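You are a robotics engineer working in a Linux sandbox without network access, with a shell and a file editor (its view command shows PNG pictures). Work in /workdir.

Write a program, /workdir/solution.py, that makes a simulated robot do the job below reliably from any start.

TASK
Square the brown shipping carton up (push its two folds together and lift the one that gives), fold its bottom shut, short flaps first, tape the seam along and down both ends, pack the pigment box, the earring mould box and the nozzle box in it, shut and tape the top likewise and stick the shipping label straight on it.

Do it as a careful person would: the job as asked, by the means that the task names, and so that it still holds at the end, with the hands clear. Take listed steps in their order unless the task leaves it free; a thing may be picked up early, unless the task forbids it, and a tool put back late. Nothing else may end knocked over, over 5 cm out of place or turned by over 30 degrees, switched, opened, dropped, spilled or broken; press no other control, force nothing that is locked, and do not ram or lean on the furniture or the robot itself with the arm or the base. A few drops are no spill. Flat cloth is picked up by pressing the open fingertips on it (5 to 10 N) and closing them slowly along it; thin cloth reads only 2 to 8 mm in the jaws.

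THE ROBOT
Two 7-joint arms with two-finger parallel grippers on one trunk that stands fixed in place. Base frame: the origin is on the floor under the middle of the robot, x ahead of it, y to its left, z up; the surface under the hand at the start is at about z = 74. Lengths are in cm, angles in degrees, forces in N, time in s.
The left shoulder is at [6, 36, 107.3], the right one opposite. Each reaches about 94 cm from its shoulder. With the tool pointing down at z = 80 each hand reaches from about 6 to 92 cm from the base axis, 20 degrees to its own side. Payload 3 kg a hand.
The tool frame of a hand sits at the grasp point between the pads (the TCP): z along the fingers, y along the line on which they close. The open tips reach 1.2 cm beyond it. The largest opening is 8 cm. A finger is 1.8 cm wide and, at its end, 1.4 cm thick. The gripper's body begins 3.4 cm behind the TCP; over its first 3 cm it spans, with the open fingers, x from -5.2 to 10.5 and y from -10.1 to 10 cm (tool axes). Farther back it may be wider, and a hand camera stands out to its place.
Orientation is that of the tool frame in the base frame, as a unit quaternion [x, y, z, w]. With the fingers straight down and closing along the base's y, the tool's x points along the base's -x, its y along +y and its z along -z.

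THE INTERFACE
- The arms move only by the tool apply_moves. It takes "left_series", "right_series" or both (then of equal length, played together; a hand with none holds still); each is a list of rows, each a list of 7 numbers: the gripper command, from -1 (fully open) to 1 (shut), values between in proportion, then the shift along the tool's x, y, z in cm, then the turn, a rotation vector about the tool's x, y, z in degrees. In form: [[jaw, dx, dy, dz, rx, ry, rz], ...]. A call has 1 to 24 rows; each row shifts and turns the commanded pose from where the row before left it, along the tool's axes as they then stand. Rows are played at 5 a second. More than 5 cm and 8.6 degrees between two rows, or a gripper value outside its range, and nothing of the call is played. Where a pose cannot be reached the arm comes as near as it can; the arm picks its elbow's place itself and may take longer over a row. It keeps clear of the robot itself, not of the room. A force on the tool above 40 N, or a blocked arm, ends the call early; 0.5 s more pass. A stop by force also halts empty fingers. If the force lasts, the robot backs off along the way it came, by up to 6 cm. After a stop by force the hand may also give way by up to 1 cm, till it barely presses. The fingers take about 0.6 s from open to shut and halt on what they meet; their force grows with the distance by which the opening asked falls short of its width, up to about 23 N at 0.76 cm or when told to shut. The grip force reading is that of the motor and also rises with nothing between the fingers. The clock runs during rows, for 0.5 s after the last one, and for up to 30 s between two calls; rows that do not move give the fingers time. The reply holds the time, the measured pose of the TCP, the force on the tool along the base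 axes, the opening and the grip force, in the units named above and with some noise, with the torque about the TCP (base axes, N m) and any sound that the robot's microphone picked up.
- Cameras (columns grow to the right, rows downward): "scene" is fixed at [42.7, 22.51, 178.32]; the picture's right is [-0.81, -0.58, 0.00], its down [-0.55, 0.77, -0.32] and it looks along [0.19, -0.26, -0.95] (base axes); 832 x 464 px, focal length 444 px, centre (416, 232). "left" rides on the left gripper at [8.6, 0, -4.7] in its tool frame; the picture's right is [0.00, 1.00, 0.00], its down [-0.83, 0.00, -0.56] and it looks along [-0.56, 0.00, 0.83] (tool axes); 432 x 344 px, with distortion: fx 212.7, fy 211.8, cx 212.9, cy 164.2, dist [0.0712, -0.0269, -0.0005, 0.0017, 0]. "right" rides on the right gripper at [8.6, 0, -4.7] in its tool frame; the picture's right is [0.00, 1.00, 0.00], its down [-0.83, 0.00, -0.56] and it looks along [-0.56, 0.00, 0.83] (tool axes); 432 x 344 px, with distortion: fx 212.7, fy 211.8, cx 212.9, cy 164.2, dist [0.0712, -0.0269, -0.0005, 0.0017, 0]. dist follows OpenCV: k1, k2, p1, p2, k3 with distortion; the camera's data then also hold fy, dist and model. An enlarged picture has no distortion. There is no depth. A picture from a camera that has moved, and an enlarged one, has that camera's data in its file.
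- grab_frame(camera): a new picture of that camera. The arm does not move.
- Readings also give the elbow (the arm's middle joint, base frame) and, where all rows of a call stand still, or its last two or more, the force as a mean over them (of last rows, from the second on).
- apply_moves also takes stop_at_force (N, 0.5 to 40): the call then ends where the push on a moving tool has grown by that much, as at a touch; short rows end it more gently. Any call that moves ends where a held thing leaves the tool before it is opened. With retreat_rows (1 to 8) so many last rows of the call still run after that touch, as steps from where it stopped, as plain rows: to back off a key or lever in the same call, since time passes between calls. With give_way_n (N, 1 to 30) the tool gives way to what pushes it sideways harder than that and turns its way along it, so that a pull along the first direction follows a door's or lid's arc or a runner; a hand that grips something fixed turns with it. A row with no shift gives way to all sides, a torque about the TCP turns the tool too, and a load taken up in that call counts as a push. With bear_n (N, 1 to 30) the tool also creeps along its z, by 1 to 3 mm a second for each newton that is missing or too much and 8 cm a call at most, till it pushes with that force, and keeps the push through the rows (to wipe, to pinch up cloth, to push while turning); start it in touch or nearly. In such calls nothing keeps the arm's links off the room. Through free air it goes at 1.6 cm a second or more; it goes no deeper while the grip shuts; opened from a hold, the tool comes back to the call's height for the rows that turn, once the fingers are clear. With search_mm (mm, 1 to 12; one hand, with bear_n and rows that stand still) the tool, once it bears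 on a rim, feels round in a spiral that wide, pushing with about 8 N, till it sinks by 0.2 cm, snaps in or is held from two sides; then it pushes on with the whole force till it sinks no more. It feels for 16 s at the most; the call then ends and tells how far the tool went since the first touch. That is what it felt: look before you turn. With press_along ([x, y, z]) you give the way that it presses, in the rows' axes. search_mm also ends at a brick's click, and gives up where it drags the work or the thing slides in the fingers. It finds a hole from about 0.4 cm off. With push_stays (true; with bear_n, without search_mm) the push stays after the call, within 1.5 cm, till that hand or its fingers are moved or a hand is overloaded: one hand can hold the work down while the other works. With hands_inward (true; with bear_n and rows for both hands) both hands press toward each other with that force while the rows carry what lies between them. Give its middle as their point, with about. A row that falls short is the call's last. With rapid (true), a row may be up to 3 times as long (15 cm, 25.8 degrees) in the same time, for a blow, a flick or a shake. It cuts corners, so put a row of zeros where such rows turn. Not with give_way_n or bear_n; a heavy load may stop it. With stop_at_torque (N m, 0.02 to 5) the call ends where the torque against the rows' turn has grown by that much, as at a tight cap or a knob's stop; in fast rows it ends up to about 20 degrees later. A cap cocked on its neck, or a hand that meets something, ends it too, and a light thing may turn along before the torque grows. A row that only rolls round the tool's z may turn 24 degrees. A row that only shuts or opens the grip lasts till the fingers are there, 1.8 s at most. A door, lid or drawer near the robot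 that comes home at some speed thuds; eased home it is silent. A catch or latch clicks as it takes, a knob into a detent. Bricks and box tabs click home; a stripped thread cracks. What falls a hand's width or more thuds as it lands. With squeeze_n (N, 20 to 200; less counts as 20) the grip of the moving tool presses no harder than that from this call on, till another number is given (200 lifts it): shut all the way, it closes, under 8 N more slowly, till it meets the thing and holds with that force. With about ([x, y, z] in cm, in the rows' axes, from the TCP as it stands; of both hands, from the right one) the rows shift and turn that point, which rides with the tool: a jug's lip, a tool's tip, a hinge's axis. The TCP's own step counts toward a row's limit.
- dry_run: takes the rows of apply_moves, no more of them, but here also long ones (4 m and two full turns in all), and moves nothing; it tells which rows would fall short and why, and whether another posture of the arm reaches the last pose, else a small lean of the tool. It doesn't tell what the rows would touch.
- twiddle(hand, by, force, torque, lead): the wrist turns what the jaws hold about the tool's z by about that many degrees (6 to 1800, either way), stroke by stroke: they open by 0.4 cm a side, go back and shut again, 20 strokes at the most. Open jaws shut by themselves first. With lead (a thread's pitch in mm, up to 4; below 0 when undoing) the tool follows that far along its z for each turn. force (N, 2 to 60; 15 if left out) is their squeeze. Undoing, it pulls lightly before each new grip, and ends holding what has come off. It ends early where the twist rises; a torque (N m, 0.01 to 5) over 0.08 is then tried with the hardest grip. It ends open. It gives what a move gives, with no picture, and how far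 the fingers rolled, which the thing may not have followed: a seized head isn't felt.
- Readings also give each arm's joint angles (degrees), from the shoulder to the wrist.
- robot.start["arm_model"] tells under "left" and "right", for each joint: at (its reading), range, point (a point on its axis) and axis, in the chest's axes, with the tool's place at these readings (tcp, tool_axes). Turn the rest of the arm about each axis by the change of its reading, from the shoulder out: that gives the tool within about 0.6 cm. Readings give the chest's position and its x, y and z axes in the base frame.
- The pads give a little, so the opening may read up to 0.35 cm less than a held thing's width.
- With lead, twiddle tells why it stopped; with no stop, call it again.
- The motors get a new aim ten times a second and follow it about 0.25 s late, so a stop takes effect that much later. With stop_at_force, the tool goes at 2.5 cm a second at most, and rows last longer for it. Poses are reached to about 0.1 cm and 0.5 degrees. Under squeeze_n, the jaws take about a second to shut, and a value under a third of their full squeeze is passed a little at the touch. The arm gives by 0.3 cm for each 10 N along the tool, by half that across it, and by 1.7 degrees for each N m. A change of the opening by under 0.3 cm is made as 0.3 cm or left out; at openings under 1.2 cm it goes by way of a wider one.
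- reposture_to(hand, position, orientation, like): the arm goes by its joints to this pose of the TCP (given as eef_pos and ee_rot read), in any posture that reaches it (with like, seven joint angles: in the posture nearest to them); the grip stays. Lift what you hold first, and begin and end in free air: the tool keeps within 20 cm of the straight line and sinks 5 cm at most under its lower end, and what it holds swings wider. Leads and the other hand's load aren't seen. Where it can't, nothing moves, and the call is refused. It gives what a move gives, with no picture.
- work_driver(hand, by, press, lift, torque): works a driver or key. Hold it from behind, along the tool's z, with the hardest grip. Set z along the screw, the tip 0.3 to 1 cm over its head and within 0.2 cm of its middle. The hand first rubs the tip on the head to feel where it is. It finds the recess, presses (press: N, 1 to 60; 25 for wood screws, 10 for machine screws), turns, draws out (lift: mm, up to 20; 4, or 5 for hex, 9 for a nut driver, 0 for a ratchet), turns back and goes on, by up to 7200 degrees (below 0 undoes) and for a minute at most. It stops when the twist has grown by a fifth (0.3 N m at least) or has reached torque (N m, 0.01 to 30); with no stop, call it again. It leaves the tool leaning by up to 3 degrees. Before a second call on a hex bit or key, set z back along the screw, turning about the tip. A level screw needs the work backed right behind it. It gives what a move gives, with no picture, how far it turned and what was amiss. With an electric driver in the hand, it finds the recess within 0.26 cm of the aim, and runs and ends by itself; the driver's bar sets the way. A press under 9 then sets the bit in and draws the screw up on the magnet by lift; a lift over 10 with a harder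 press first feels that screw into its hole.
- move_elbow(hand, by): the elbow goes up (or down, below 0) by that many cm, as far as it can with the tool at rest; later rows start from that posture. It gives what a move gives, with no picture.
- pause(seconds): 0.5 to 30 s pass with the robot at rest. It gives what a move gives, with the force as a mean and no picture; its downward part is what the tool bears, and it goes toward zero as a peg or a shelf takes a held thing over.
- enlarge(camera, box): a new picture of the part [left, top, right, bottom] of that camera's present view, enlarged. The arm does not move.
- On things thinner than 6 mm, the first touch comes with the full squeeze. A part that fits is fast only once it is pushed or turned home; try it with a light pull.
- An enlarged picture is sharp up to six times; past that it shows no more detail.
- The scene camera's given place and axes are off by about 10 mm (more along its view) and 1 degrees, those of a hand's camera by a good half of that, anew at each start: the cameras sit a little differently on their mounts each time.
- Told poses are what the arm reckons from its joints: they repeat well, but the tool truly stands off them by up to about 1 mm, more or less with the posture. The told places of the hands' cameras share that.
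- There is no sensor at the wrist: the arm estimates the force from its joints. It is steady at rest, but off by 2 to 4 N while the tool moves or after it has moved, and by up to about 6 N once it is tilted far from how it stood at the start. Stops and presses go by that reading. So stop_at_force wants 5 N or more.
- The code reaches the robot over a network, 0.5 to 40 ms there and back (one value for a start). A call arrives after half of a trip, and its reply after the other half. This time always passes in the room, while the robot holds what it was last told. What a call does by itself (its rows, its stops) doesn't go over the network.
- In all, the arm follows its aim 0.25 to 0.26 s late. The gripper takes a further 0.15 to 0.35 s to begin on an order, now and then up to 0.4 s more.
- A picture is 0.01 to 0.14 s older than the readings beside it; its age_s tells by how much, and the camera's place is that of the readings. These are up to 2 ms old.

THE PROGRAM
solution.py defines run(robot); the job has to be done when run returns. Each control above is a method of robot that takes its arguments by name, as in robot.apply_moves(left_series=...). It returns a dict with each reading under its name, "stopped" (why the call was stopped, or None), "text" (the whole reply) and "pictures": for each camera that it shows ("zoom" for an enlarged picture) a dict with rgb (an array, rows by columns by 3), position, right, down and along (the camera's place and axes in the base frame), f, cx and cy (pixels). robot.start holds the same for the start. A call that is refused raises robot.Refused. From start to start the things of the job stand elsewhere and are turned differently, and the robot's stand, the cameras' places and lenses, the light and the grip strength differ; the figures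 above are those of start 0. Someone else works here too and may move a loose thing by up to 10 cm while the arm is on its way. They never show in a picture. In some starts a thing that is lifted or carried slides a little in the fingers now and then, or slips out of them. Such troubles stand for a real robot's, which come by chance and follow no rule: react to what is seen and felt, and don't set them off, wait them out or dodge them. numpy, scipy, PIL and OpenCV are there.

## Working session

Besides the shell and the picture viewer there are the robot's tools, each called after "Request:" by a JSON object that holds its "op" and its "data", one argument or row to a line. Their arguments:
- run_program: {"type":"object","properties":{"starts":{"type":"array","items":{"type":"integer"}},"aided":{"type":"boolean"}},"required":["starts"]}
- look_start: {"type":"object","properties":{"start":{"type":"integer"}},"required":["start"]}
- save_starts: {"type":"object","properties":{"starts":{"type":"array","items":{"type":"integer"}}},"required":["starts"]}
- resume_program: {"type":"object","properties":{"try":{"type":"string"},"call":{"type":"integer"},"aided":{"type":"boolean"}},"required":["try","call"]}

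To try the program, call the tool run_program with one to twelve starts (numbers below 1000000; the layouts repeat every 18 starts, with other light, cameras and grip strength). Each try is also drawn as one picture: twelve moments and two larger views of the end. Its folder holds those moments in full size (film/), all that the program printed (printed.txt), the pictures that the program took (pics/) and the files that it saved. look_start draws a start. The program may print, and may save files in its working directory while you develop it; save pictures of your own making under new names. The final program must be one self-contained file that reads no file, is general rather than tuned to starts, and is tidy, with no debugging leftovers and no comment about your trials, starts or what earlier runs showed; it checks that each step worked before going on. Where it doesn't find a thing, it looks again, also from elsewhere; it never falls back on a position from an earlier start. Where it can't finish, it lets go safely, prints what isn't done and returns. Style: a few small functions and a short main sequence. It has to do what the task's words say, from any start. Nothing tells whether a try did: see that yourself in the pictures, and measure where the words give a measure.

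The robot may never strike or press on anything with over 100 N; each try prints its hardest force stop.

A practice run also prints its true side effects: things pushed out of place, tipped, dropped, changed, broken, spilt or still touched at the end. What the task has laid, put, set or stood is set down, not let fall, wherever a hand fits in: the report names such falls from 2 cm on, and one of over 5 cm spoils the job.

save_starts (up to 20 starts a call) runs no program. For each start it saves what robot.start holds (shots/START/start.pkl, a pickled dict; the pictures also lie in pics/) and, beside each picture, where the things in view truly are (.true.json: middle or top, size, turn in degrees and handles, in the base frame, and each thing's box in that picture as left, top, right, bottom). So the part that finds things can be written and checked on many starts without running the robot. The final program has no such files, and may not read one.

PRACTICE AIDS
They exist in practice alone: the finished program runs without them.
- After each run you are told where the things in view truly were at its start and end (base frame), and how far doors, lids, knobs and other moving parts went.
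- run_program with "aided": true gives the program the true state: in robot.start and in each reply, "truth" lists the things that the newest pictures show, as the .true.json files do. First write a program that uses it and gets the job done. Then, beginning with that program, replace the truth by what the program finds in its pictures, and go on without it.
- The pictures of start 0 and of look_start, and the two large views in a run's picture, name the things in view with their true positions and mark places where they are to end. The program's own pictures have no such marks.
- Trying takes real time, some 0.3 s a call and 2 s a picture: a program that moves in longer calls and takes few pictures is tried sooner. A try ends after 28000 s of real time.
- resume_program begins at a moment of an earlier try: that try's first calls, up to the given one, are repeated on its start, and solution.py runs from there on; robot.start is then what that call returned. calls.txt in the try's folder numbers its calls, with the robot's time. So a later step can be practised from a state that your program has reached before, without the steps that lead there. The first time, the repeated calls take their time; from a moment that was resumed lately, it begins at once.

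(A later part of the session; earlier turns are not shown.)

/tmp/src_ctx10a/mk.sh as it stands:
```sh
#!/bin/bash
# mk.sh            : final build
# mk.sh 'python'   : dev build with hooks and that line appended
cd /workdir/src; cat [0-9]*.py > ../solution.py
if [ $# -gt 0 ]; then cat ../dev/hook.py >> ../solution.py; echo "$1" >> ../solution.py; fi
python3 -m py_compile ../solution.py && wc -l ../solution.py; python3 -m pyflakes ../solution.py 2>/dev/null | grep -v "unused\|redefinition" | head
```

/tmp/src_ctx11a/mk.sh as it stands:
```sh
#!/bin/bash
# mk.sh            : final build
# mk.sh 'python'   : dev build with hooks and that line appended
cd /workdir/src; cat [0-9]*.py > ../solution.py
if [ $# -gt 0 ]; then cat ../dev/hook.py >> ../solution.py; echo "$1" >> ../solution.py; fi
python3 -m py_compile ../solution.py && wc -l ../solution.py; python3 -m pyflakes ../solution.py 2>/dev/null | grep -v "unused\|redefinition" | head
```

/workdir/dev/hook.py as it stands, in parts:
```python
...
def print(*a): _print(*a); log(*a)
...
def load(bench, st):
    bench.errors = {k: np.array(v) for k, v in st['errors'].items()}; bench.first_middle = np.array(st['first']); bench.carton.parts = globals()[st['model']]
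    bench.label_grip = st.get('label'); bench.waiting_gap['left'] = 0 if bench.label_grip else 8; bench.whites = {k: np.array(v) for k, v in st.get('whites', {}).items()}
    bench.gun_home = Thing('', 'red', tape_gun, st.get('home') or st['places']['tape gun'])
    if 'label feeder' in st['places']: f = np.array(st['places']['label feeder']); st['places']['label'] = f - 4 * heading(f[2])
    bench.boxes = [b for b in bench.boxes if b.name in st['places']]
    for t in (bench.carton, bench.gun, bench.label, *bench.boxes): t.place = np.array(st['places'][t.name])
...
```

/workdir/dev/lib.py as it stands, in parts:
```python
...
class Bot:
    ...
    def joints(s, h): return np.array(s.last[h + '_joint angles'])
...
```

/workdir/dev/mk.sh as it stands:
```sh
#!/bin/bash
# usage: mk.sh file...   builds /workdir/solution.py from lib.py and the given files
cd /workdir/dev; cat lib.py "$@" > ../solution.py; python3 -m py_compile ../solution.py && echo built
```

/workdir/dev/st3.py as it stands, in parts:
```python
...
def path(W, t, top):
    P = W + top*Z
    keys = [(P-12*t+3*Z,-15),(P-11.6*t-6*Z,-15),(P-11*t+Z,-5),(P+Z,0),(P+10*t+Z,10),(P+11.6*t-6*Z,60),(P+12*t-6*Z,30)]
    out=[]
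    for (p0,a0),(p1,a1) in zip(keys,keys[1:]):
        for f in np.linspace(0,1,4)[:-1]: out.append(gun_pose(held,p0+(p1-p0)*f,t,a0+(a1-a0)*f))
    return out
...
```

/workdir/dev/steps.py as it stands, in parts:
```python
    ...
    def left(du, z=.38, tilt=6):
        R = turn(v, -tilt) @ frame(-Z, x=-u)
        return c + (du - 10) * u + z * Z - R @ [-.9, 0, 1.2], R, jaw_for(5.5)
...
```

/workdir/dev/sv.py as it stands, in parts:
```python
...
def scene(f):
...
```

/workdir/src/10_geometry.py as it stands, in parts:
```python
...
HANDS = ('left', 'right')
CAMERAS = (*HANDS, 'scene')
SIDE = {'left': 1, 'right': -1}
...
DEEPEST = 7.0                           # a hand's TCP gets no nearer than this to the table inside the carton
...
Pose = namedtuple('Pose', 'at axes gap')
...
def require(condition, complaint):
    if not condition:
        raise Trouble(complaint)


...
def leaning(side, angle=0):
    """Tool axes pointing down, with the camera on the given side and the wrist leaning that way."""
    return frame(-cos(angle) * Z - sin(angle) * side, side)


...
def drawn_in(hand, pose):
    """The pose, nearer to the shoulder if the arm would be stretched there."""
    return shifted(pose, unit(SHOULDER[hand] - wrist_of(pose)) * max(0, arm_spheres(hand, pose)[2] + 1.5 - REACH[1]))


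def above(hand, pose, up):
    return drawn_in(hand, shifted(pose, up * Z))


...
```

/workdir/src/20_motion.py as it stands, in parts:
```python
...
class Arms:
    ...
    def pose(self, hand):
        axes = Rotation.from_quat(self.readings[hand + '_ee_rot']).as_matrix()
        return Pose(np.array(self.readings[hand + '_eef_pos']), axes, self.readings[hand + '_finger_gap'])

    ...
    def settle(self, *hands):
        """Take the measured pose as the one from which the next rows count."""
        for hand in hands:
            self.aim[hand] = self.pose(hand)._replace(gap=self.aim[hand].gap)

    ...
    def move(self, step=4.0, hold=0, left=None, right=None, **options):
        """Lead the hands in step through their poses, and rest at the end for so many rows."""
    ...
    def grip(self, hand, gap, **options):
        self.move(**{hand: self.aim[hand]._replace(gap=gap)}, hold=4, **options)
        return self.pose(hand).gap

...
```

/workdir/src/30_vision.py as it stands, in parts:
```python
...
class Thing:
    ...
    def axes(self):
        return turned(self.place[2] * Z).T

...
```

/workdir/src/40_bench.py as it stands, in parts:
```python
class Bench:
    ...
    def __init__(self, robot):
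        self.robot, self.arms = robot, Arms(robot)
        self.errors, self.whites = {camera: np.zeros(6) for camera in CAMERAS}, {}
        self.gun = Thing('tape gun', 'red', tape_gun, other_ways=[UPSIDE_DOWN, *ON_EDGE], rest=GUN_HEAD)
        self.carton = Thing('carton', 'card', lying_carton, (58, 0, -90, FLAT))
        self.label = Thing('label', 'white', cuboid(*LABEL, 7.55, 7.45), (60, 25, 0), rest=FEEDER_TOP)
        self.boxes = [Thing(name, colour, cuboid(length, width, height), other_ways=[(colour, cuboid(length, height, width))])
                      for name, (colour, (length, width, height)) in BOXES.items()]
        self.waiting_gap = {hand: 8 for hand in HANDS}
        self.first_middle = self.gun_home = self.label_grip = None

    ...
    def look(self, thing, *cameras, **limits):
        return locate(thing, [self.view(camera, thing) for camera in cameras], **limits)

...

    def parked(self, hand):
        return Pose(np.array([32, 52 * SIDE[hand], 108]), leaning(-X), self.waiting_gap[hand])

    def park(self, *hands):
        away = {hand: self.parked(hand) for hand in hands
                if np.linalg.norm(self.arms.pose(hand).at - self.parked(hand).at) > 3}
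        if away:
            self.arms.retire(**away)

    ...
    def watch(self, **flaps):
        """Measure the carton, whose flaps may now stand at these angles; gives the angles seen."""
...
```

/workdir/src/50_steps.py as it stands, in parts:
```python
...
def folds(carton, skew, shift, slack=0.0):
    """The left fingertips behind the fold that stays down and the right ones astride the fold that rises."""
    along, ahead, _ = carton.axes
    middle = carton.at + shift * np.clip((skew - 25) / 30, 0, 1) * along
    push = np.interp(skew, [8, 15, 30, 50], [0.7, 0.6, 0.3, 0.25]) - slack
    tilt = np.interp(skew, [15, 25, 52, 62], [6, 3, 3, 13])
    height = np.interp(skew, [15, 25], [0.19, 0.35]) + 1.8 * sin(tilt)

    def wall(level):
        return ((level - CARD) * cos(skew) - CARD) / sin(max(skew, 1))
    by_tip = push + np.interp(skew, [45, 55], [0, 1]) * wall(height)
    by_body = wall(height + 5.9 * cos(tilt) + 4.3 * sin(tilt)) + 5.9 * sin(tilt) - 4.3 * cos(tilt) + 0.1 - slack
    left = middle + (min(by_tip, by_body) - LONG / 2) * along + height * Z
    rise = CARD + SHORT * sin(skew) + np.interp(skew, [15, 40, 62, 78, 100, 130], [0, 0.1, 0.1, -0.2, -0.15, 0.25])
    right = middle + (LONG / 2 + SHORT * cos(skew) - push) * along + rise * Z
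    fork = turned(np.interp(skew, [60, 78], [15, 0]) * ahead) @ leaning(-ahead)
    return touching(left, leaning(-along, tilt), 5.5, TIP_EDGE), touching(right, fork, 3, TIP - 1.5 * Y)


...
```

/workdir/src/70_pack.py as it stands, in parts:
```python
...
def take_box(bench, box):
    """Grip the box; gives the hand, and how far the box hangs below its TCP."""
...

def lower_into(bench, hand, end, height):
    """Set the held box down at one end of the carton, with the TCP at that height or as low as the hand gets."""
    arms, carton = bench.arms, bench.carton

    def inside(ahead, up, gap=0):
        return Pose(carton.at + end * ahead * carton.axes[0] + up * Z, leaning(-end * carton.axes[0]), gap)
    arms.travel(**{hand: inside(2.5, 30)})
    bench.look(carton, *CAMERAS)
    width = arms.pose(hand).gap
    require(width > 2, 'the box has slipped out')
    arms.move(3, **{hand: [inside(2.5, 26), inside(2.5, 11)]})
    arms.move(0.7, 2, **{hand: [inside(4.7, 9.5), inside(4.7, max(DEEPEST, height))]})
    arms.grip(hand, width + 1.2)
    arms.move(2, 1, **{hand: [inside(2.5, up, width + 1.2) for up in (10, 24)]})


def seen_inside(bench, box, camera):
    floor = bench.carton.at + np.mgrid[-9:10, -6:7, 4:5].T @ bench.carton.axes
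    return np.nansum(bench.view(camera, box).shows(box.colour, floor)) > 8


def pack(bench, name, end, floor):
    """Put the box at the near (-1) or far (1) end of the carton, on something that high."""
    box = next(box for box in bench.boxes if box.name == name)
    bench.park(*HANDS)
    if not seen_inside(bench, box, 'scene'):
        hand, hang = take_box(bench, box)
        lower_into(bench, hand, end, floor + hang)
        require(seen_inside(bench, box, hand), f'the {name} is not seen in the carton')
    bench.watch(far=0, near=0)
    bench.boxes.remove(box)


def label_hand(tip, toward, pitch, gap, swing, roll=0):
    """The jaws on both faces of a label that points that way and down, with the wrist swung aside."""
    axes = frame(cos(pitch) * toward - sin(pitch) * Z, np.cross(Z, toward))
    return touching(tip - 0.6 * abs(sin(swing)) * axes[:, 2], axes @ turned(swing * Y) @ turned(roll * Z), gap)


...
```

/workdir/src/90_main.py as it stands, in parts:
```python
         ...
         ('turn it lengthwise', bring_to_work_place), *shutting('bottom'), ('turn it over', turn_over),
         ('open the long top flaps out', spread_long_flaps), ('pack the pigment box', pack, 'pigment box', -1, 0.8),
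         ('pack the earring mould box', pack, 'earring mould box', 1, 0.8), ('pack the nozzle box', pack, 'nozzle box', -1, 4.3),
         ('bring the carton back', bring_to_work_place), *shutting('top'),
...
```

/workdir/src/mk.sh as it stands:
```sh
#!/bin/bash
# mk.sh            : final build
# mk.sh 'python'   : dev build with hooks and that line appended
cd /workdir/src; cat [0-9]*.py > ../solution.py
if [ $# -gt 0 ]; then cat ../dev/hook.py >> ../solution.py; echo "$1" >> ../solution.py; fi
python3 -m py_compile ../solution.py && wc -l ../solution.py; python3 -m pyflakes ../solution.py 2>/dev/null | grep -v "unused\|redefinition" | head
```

View /workdir/pics/t.jpg

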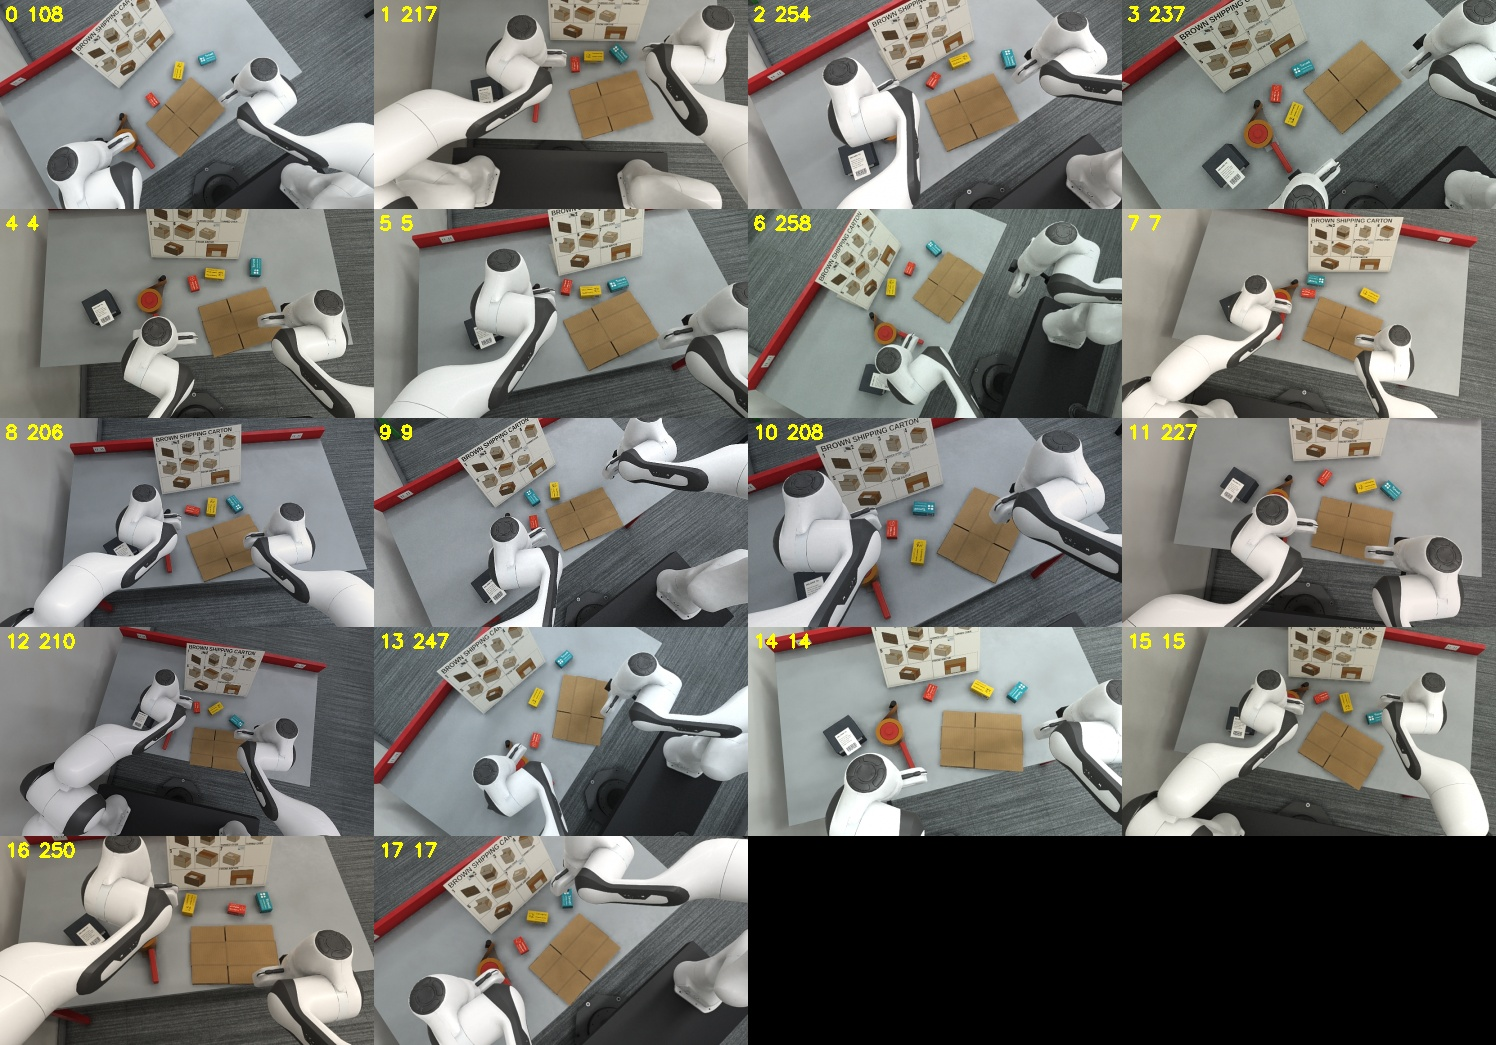

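```bash
cd /workdir; cat > dev/wally.py <<'EOF'
import sys,glob,json,re,numpy as np,collections,itertools
sys.path.insert(0,'dev'); from kin import ARM
A=ARM['left']
C=np.array([(x,y,z) for x in(-2.5,2.5) for y in(-10.2,10.2) for z in(-3.4,-10)]+[(11.5,y,-7) for y in(-2.2,2.2)]+[(0,y,1.2) for y in (-5.4,5.4)])
def ymax(q):
    p,R,pts,ax=A.fk(np.array(q,float))
    return max((p+C@R.T)[:,1].max(), (pts[2:,1]+7).max(), (pts[3]+np.outer([-6,6],ax[3]))[:,1].max()+6, (pts[5]+np.outer([-8,8],ax[5]))[:,1].max()+5)
res=collections.defaultdict(list)
for d in sorted(set(sum([glob.glob(f'runs/{p}*') for p in sys.argv[1:]],[]))):
    try: fm=json.load(open(d+'/state01.json'))['first']
    except Exception: continue
    heads=[(int(l.split('call')[1].split()[0]),l.split()[1]) for l in open(d+'/log.txt') if l.startswith('==')]
    last=None
    for l in open(d+'/joints.txt'):
        w=l.split('|')[0].split(); q=np.array(w[2:9],float); n=int(w[0])
        step=[s for c,s in heads if c<n][-1]
        if last is not None and abs(q-last).max()>3:
            y=max(ymax(last+t*(q-last)) for t in (np.linspace(0,1,9) if 'repost' in w[1] else [1]))
            key='parked' if abs(q-[-31,-46,0,157,0,68,-31]).max()<15 and 'repost' not in w[1] else step+' '+w[1].split(':')[0]
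            res[key].append((y-fm[1],y,d[5:],n))
        last=q
for k,v in sorted(res.items(),key=lambda kv:-max(kv[1])[0])[:16]: print(k,'%.1f y %.1f %s %d'%max(v))
EOF
python3 dev/wally.py 112 117 120; python3 - <<'EOF'
import glob,json,numpy as np
P=np.array([json.load(open(glob.glob(d+'/pics/*scene.json')[0]))['position'] for d in glob.glob('/workdir/shots/*')]); print(P.min(0),P.max(0),np.percentile(P,[10,90],axis=0))
import pickle
for L in range(18):
    s=pickle.load(open(f'/workdir/shots/{L}/start.pkl','rb')); t=json.load(open(glob.glob(f'/workdir/shots/{L}/pics/*scene.true.json')[0])); t=t if isinstance(t,list) else t.get('things',t)
    g={x['name']:x for x in t}
    print(L,s['left_eef_pos'],[ (n[:7],g[n]['centre'][:2]) for n in ('leaflet','shipping label','brown shipping carton') if n in g], np.round(s['pictures']['scene']['position']))
EOF
```

```text
0 travel 100.0 y 64.1 117_start118 16
0 reposture 100.0 y 64.1 117_start118 17
23 rise 99.1 y 63.3 117_start118 583
23 reposture 99.1 y 63.3 117_start118 584
parked 98.3 y 62.4 117_start118 244
8 reposture 98.3 y 62.4 117_start118 245
14 reposture 98.1 y 62.3 117_start118 386
9 reposture 98.0 y 62.2 117_start118 258
19 reposture 98.0 y 62.1 117_start118 487
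12 reposture 98.0 y 62.1 117_start118 333
3 reposture 98.0 y 62.1 117_start118 96
13 reposture 98.0 y 62.1 117_start118 358
15 reposture 98.0 y 62.1 117_start118 414
20 reposture 98.0 y 62.1 117_start118 548
21 reposture 98.0 y 62.1 117_start118 561
3 travel 97.8 y 62.0 117_start118 95
[  9.96 -88.86 141.47] [ 75.35  26.83 216.81] [[ 21.099 -13.541 174.474]
 [ 51.328  21.243 208.534]]
0 [49.06, 20.2, 104.07] [('shippin', [67.2, 40.7]), ('brown s', [59.3, -1.7])] [ 43.  23. 178.]
1 [54.53, 3.77, 103.42] [('leaflet', [79.0, -15.9]), ('shippin', [39.1, 32.7])] [ 10.  -5. 174.]
2 [51.05, 17.38, 98.01] [('shippin', [57.3, 35.4]), ('brown s', [53.4, -7.5])] [ 30.  18. 177.]
3 [60.7, 11.04, 102.34] [('shippin', [67.3, 27.6]), ('brown s', [64.0, -23.5])] [ 38.  10. 173.]
4 [50.52, 10.61, 99.33] [('shippin', [66.6, 38.1]), ('brown s', [58.5, -15.3])] [ 41.   5. 181.]
5 [62.46, 10.5, 106.21] [('shippin', [68.2, 28.4]), ('brown s', [61.3, -16.0])] [ 28.   5. 179.]
6 [61.27, 4.09, 103.12] [('shippin', [73.4, 26.5]), ('brown s', [67.1, -24.5])] [ 54. -12. 181.]
7 [54.37, 20.66, 99.75] [('shippin', [53.4, 37.3]), ('brown s', [57.5, -6.6])] [ 27.  -1. 211.]
8 [54.21, 12.2, 108.22] [('shippin', [55.2, 27.7]), ('brown s', [55.5, -12.9])] [ 46. -16. 175.]
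9 [51.87, 12.37, 99.1] [('shippin', [49.6, 31.8]), ('brown s', [57.6, -15.4])] [ 33.  10. 172.]
10 [47.85, 8.06, 101.49] [('shippin', [58.4, 27.6]), ('brown s', [52.1, -30.2])] [ 17.  14. 209.]
11 [64.88, 14.94, 101.08] [('shippin', [67.0, 37.0]), ('brown s', [57.2, -11.0])] [ 41.   6. 181.]
12 [64.5, 14.02, 105.98] [('shippin', [59.2, 32.5]), ('brown s', [52.0, -11.1])] [ 38.   8. 177.]
13 [48.13, 6.02, 103.71] [('shippin', [60.4, 27.5]), ('brown s', [54.6, -20.7])] [ 38.  -9. 181.]
14 [47.82, 8.24, 106.29] [('shippin', [71.4, 24.3]), ('brown s', [63.2, -21.3])] [ 39.  -1. 179.]
15 [56.53, 19.8, 105.02] [('shippin', [51.4, 38.6]), ('brown s', [53.9, -3.2])] [ 27.   4. 208.]
16 [63.37, 11.4, 104.8] [('shippin', [69.6, 27.0]), ('brown s', [59.6, -19.7])] [ 40.  11. 179.]
17 [51.09, 30.23, 106.84] [('leaflet', [88.5, -3.3]), ('shippin', [48.6, 42.5]), ('brown s', [44.0, 2.7])] [ 34.  12. 180.]
```

```bash
cd /workdir; sed -i "s/fm=json.load(open(d+'\/state01.json'))\['first'\]/fm=[v for k,v in json.load(open(d+'\/state01.json'))['places'].items() if 'label' in k][0]/; s/key='parked' if abs(q-\[-31,-46,0,157,0,68,-31\]).max()<15 and 'repost' not in w\[1\]/key='parked' if np.linalg.norm(A.fk(q)[0]-[32,52,108])<3/" dev/wally.py; python3 dev/wally.py 112 117 120
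```

```text
parked 39.7 y 63.9 120_start122 17
21 reposture 38.9 y 63.2 120_start122 557
10 reposture 37.9 y 62.2 120_start122 249
23 rise 35.9 y 63.3 117_start118 583
23 reposture 35.9 y 63.3 117_start118 584
22 lay_label 33.8 y 61.2 117_start118 579
10 flip 32.1 y 58.2 117_start230 306
22 reposture 23.6 y 50.9 117_start118 570
23 travel 23.3 y 47.6 120_start122 589
21 take_label 22.1 y 46.3 120_start122 565
14 reposture 21.4 y 55.2 117_start253 428
12 reposture 21.1 y 54.8 117_start253 361
13 reposture 21.1 y 54.8 117_start253 388
19 rise 20.9 y 45.1 120_start122 520
19 travel 20.6 y 44.9 120_start122 466
8 travel 20.6 y 44.9 120_start122 176
```

```bash
cd /workdir; awk '$1>=244 && $1<=268' runs/120_start122/joints.txt;  awk '$1>=568 && $1<=586' runs/117_start118/joints.txt; cat > /tmp/w.py <<'EOF'
import glob,json,numpy as np,cv2
ims=[]
for L in (1,3,6,10,13,14,16,8):
    best=None
    for d in glob.glob('/workdir/runs/*_start*/pics/00[5-9]_scene.json')+glob.glob('/workdir/shots/*/pics/*scene.json'):
        n=int(d.split('/')[3].split('start')[-1])
        if n%18!=L: continue
        c=json.load(open(d)); xs,ys=np.meshgrid(np.arange(110,-10,-.4),np.arange(100,30,-.4),indexing='ij')
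        P=np.dstack([xs,ys,0*xs])-c['position']; z=P@c['along']; u=P@c['right']/z*c['f']+c['cx']; v=P@c['down']/z*c['f']+c['cy']
        sc=np.mean(((u>0)&(u<832)&(v>0)&(v<464))[170:])
        if best is None or sc>best[0]: best=(sc,d,u,v)
    im=cv2.remap(cv2.imread(best[1][:-4]+'png'),best[2].astype('f'),best[3].astype('f'),1)
    for y in (60,70,80): im[::6,int((100-y)/.4)]=(0,255,255)
    cv2.putText(im,str(L),(5,20),0,.6,(0,0,255),2); ims.append(im)
cv2.imwrite('/workdir/pics/t.jpg',np.hstack(ims))
EOF
python3 /tmp/w.py
```

```text
245 travel:286 -20 -46 -9 157 -7 69 -24 | -12 -48 -17 157 -13 69 -19 |
246 reposture:292 -31 -45 0 157 0 68 -31 | -12 -48 -17 157 -13 69 -19 |
247 reposture:292 -31 -45 0 157 0 68 -31 | -31 -46 0 157 0 68 -31 |
249 reposture:292 7 4 32 128 135 34 -149 | -30 -46 0 157 0 68 -31 |
250 reposture:292 7 4 32 128 134 34 -149 | -18 34 6 84 53 112 -131 |
251 face_each_other:813 10 19 29 125 143 39 -166 | -16 40 6 89 51 105 -138 |
255 flip:825 12 36 25 119 145 45 -177 | -14 50 5 88 50 98 -145 |
256 flip:826 14 37 25 115 144 43 -176 | -13 49 6 91 51 97 -145 |
257 flip:827 -12 44 52 120 151 45 -77 | -6 43 -5 96 66 108 -25 |
258 flip:827 -23 63 69 110 153 17 -38 | 0 42 -11 93 60 106 34 |
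259 flip:829 -20 74 62 106 143 22 -38 | 0 54 -11 87 61 103 28 |
260 flip:830 -19 76 61 106 141 22 -38 | 0 56 -10 86 61 102 27 |
261 flip:831 -20 75 60 107 142 23 -38 | 0 56 -10 85 61 103 28 |
262 flip:832 -40 38 85 121 149 13 -12 | -4 35 -13 84 60 118 45 |
263 reposture:292 17 -11 16 124 12 56 -40 | -4 35 -12 84 61 118 45 |
264 reposture:292 17 -11 16 124 12 56 -40 | 20 -27 -29 135 0 65 -73 |
265 travel:286 17 -11 16 124 12 55 -40 | 20 -27 -28 135 0 65 -73 |
266 reposture:292 17 -11 16 124 12 56 -40 | 20 -27 -28 135 0 65 -73 |
267 reposture:292 17 -11 16 124 12 56 -40 | 20 -27 -28 135 0 65 -73 |
569 lay_label:1403 13 -11 18 124 13 55 -40 | 22 17 -37 92 24 83 -127 |
570 reposture:292 -20 47 83 110 -93 50 -157 | 22 17 -37 92 24 83 -127 |
571 lay_label:1405 -4 48 63 115 -128 59 -134 | 22 17 -37 92 24 83 -127 |
574 lay_label:1407 -5 56 62 112 -124 51 -133 | 22 17 -37 92 24 83 -127 |
575 lay_label:1408 -5 56 62 112 -124 51 -133 | 33 39 -16 90 26 77 -156 |
576 lay_label:1409 -5 56 62 112 -125 51 -134 | 35 40 -17 91 27 75 -156 |
577 grip:277 -5 56 62 112 -125 51 -134 | 35 40 -17 91 27 75 -156 |
578 lay_label:1412 -4 53 66 116 -121 55 -132 | 35 40 -17 91 27 75 -156 |
579 lay_label:1413 -66 39 111 151 -109 45 -138 | 35 40 -17 91 27 75 -156 |
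580 stick_label:1423 -66 39 111 151 -109 45 -138 | 36 35 -17 99 28 72 -157 |
581 stick_label:1423 -66 39 111 151 -109 45 -138 | 37 31 -16 106 26 69 -157 |
582 stick_label:1423 -66 39 111 151 -109 45 -138 | 38 26 -17 112 26 67 -158 |
583 rise:281 -70 43 120 150 -99 48 -148 | 39 11 -19 103 19 89 -148 |
584 reposture:292 14 -11 18 124 12 56 -40 | 39 11 -19 103 19 89 -148 |
585 travel:286 14 -12 17 125 13 56 -40 | 19 -27 -26 135 0 64 -71 |
586 reposture:292 14 -11 18 124 12 56 -40 | 19 -27 -26 135 0 64 -71 |
```

View /workdir/pics/t.jpg

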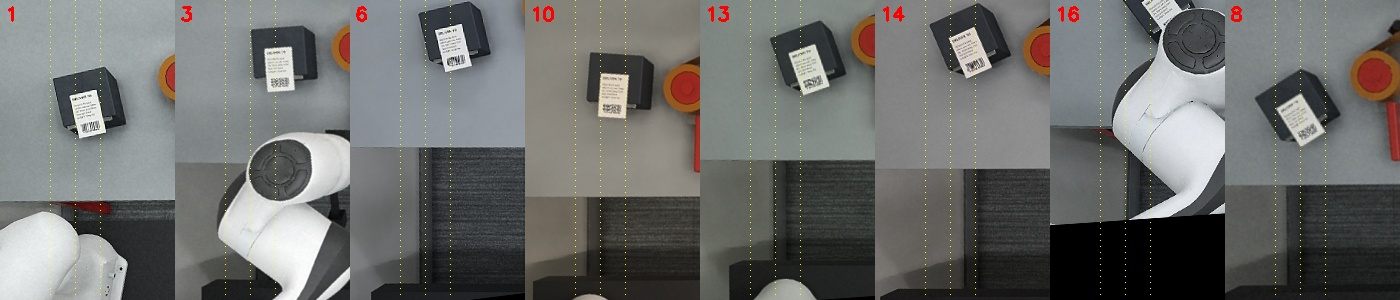

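```bash
cd /workdir; sed -n 35,80p runs/123_start306/calls.txt | tr '\n' ';'; python3 - <<'EOF'
import os,cv2,numpy as np
d='runs/123_start306/pics/'
s=[f for f in sorted(os.listdir(d),key=lambda s:int(s.split('_')[0])) if f.endswith('png') and 41<int(f.split('_')[0])<95]; print(s)
def im(f):
    a=cv2.imread(d+f); return a[60:404,200:700] if 'scene' in f else a
cv2.imwrite('pics/t.jpg',np.vstack([np.hstack([im(f) for f in s[i:i+3]]) for i in (0,3,6)]))
EOF
```

```text
35 48.9 s apply_moves;36 48.9 s grab_frame;37 48.9 s grab_frame;38 49.0 s grab_frame;39 51.0 s apply_moves;40 52.7 s apply_moves;41 55.4 s apply_moves;42 60.7 s apply_moves;43 63.4 s apply_moves;44 65.5 s apply_moves;45 68.0 s apply_moves;46 68.7 s apply_moves;47 75.2 s pause;48 77.8 s apply_moves;49 79.3 s apply_moves;50 81.6 s apply_moves;51 83.0 s reposture_to;52 83.9 s reposture_to;53 83.9 s grab_frame;54 83.9 s grab_frame;55 84.0 s grab_frame;56 85.7 s apply_moves;57 89.0 s apply_moves;58 89.9 s reposture_to;59 90.8 s reposture_to;60 94.1 s apply_moves;61 95.0 s reposture_to;62 95.8 s reposture_to;63 95.8 s grab_frame;64 95.8 s grab_frame;65 95.9 s grab_frame;66 99.9 s apply_moves;67 100.0 s grab_frame;68 100.0 s grab_frame;69 100.1 s grab_frame;70 102.0 s apply_moves;71 103.7 s apply_moves;72 104.6 s apply_moves;73 110.0 s apply_moves;74 111.7 s apply_moves;75 113.8 s apply_moves;76 116.3 s apply_moves;77 117.0 s apply_moves;78 123.5 s pause;79 126.0 s apply_moves;80 127.5 s apply_moves;['043_left.png', '044_right.png', '045_scene.png', '065_left.png', '066_right.png', '067_scene.png', '077_left.png', '078_right.png', '079_scene.png', '081_left.png', '082_right.png', '083_scene.png']
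```

View /workdir/pics/t.jpg

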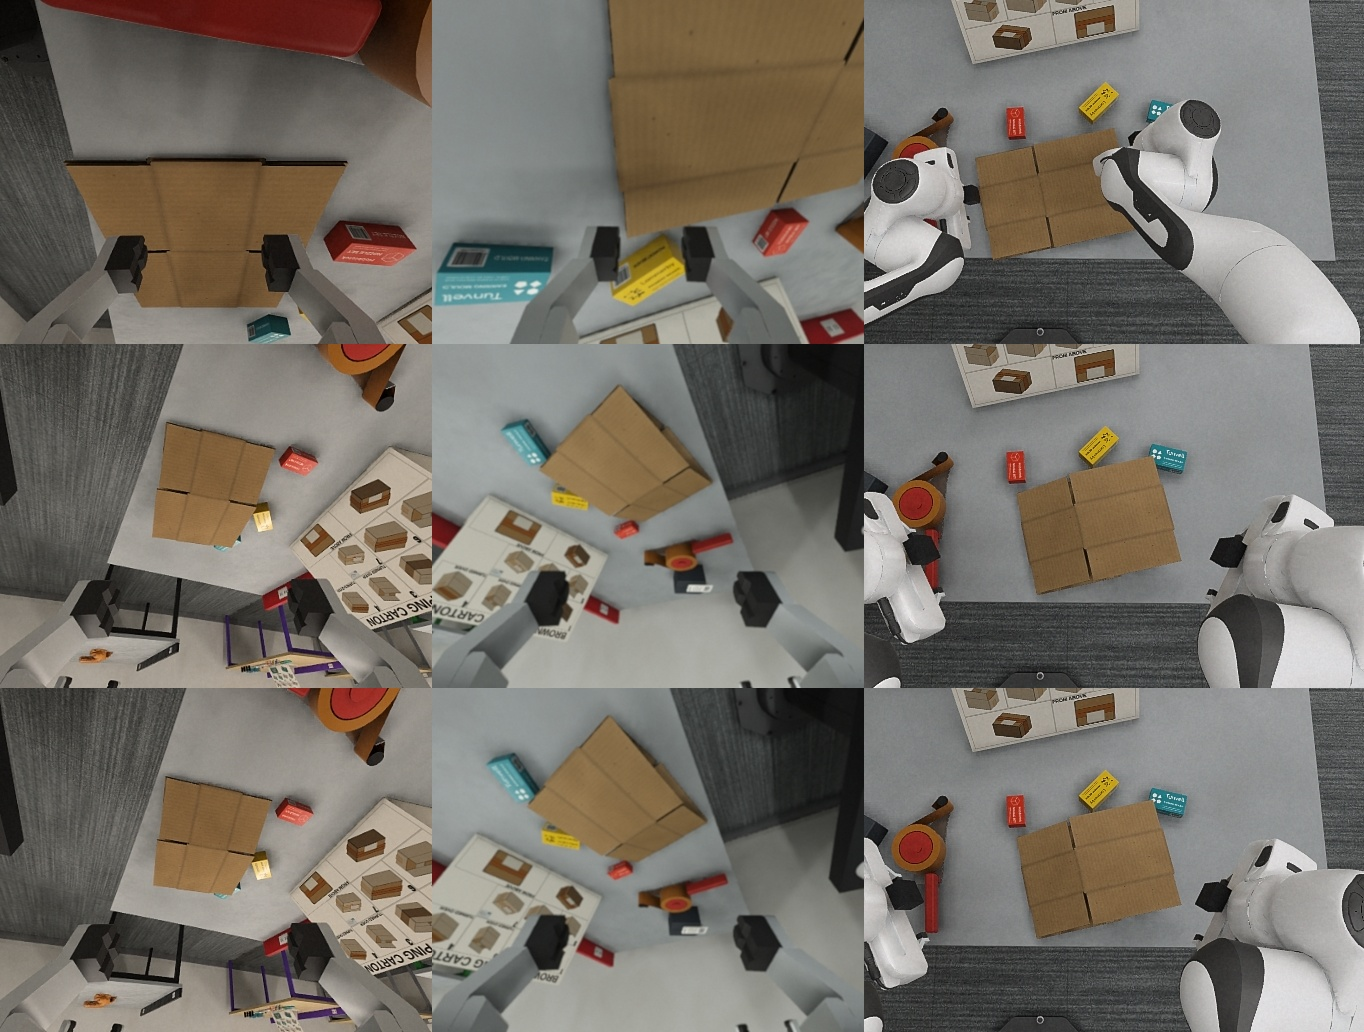

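```bash
cd /workdir; python3 - <<'EOF'
import sys; sys.path.insert(0,'dev'); from ed import sub
sub('50', "[0, 0.1, 0.1, -0.2, -0.15, 0.25]", "[0, 0.1, 0.05, -0.2, -0.28, 0.25]")
sub('40', "np.array([32, 52 * SIDE[hand], 108])", "np.array([32, 48 * SIDE[hand] - 4, 108])")
sub('40', """    def parked(self, hand):
""", """    def parked(self, hand):
        \"\"\"Out of the scene camera's view of the table, and off the wall on the left.\"\"\"
""")
sub('40', """        self.first_middle = self.gun_home""", """        self.filled = {-1: 0.8, 1: 0.8}     # the height to which the carton's near and far ends are packed
        self.first_middle = self.gun_home""")
s=open('src/70_pack.py').read()
a=s.index('def lower_into'); b=s.index('def seen_inside')
s=s[:a]+'''def lower_into(bench, hand, end, hang):
    """Carry the held box just over the flaps and set it down at one end of the carton, or as low as the hand gets."""
    arms, carton = bench.arms, bench.carton
    start, high, low = carton.axes @ (arms.aim[hand].at - carton.at), 18.7 + hang, max(DEEPEST, bench.filled[end] + hang)

    def at(ahead, aside, up, gap=0):
        return Pose(carton.at + np.array([ahead, aside, up]) @ carton.axes, leaning(-end * carton.axes[0]), gap)
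    beside = at(*(16 * start[:2] / abs(start[:2]).max()), high)
    arms.move(3, 1, **{hand: [above(hand, arms.aim[hand], high - start[2]), drawn_in(hand, beside)]})
    arms.settle(hand)
    bench.look(carton, *CAMERAS)
    width = arms.pose(hand).gap
    require(width > 2, 'the box has slipped out')
    arms.move(3, **{hand: [at(*np.clip(start[:2], -3.5, 3.5), high), at(2.5 * end, 0, 14), at(3.5 * end, 0, low + 1.3)]})
    arms.move(0.6, 2, **{hand: at(4.7 * end, 0, low)})
    arms.grip(hand, width + 1.2)
    arms.move(2, 1, **{hand: [at(2.5 * end, 0, up, width + 1.2) for up in (10, 24)]})


'''+s[b:]
a=s.index('def pack('); b=s.index('def label_hand')
s=s[:a]+'''def pack(bench, name, end):
    """Put the box at the near (-1) or far (1) end of the carton."""
    box = next(box for box in bench.boxes if box.name == name)
    bench.park(*HANDS)
    if seen_inside(bench, box, 'scene'):
        print(f'The {name} lies in the carton, but may have fallen there.')
    else:
        hand, hang = take_box(bench, box)
        lower_into(bench, hand, end, hang)
        require(seen_inside(bench, box, hand), f'the {name} is not seen in the carton')
    bench.watch(far=0, near=0)
    bench.filled[end] += box.parts()[0][:, 2].max()
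    bench.boxes.remove(box)


'''+s[b:]
open('src/70_pack.py','w').write(s)
sub('90', "'pigment box', -1, 0.8)", "'pigment box', -1)")
sub('90', "'earring mould box', 1, 0.8)", "'earring mould box', 1)")
sub('90', "'nozzle box', -1, 4.3)", "'nozzle box', -1)")
EOF
src/mk.sh "TRIES=5"
```

```text
1620 ../solution.py
```

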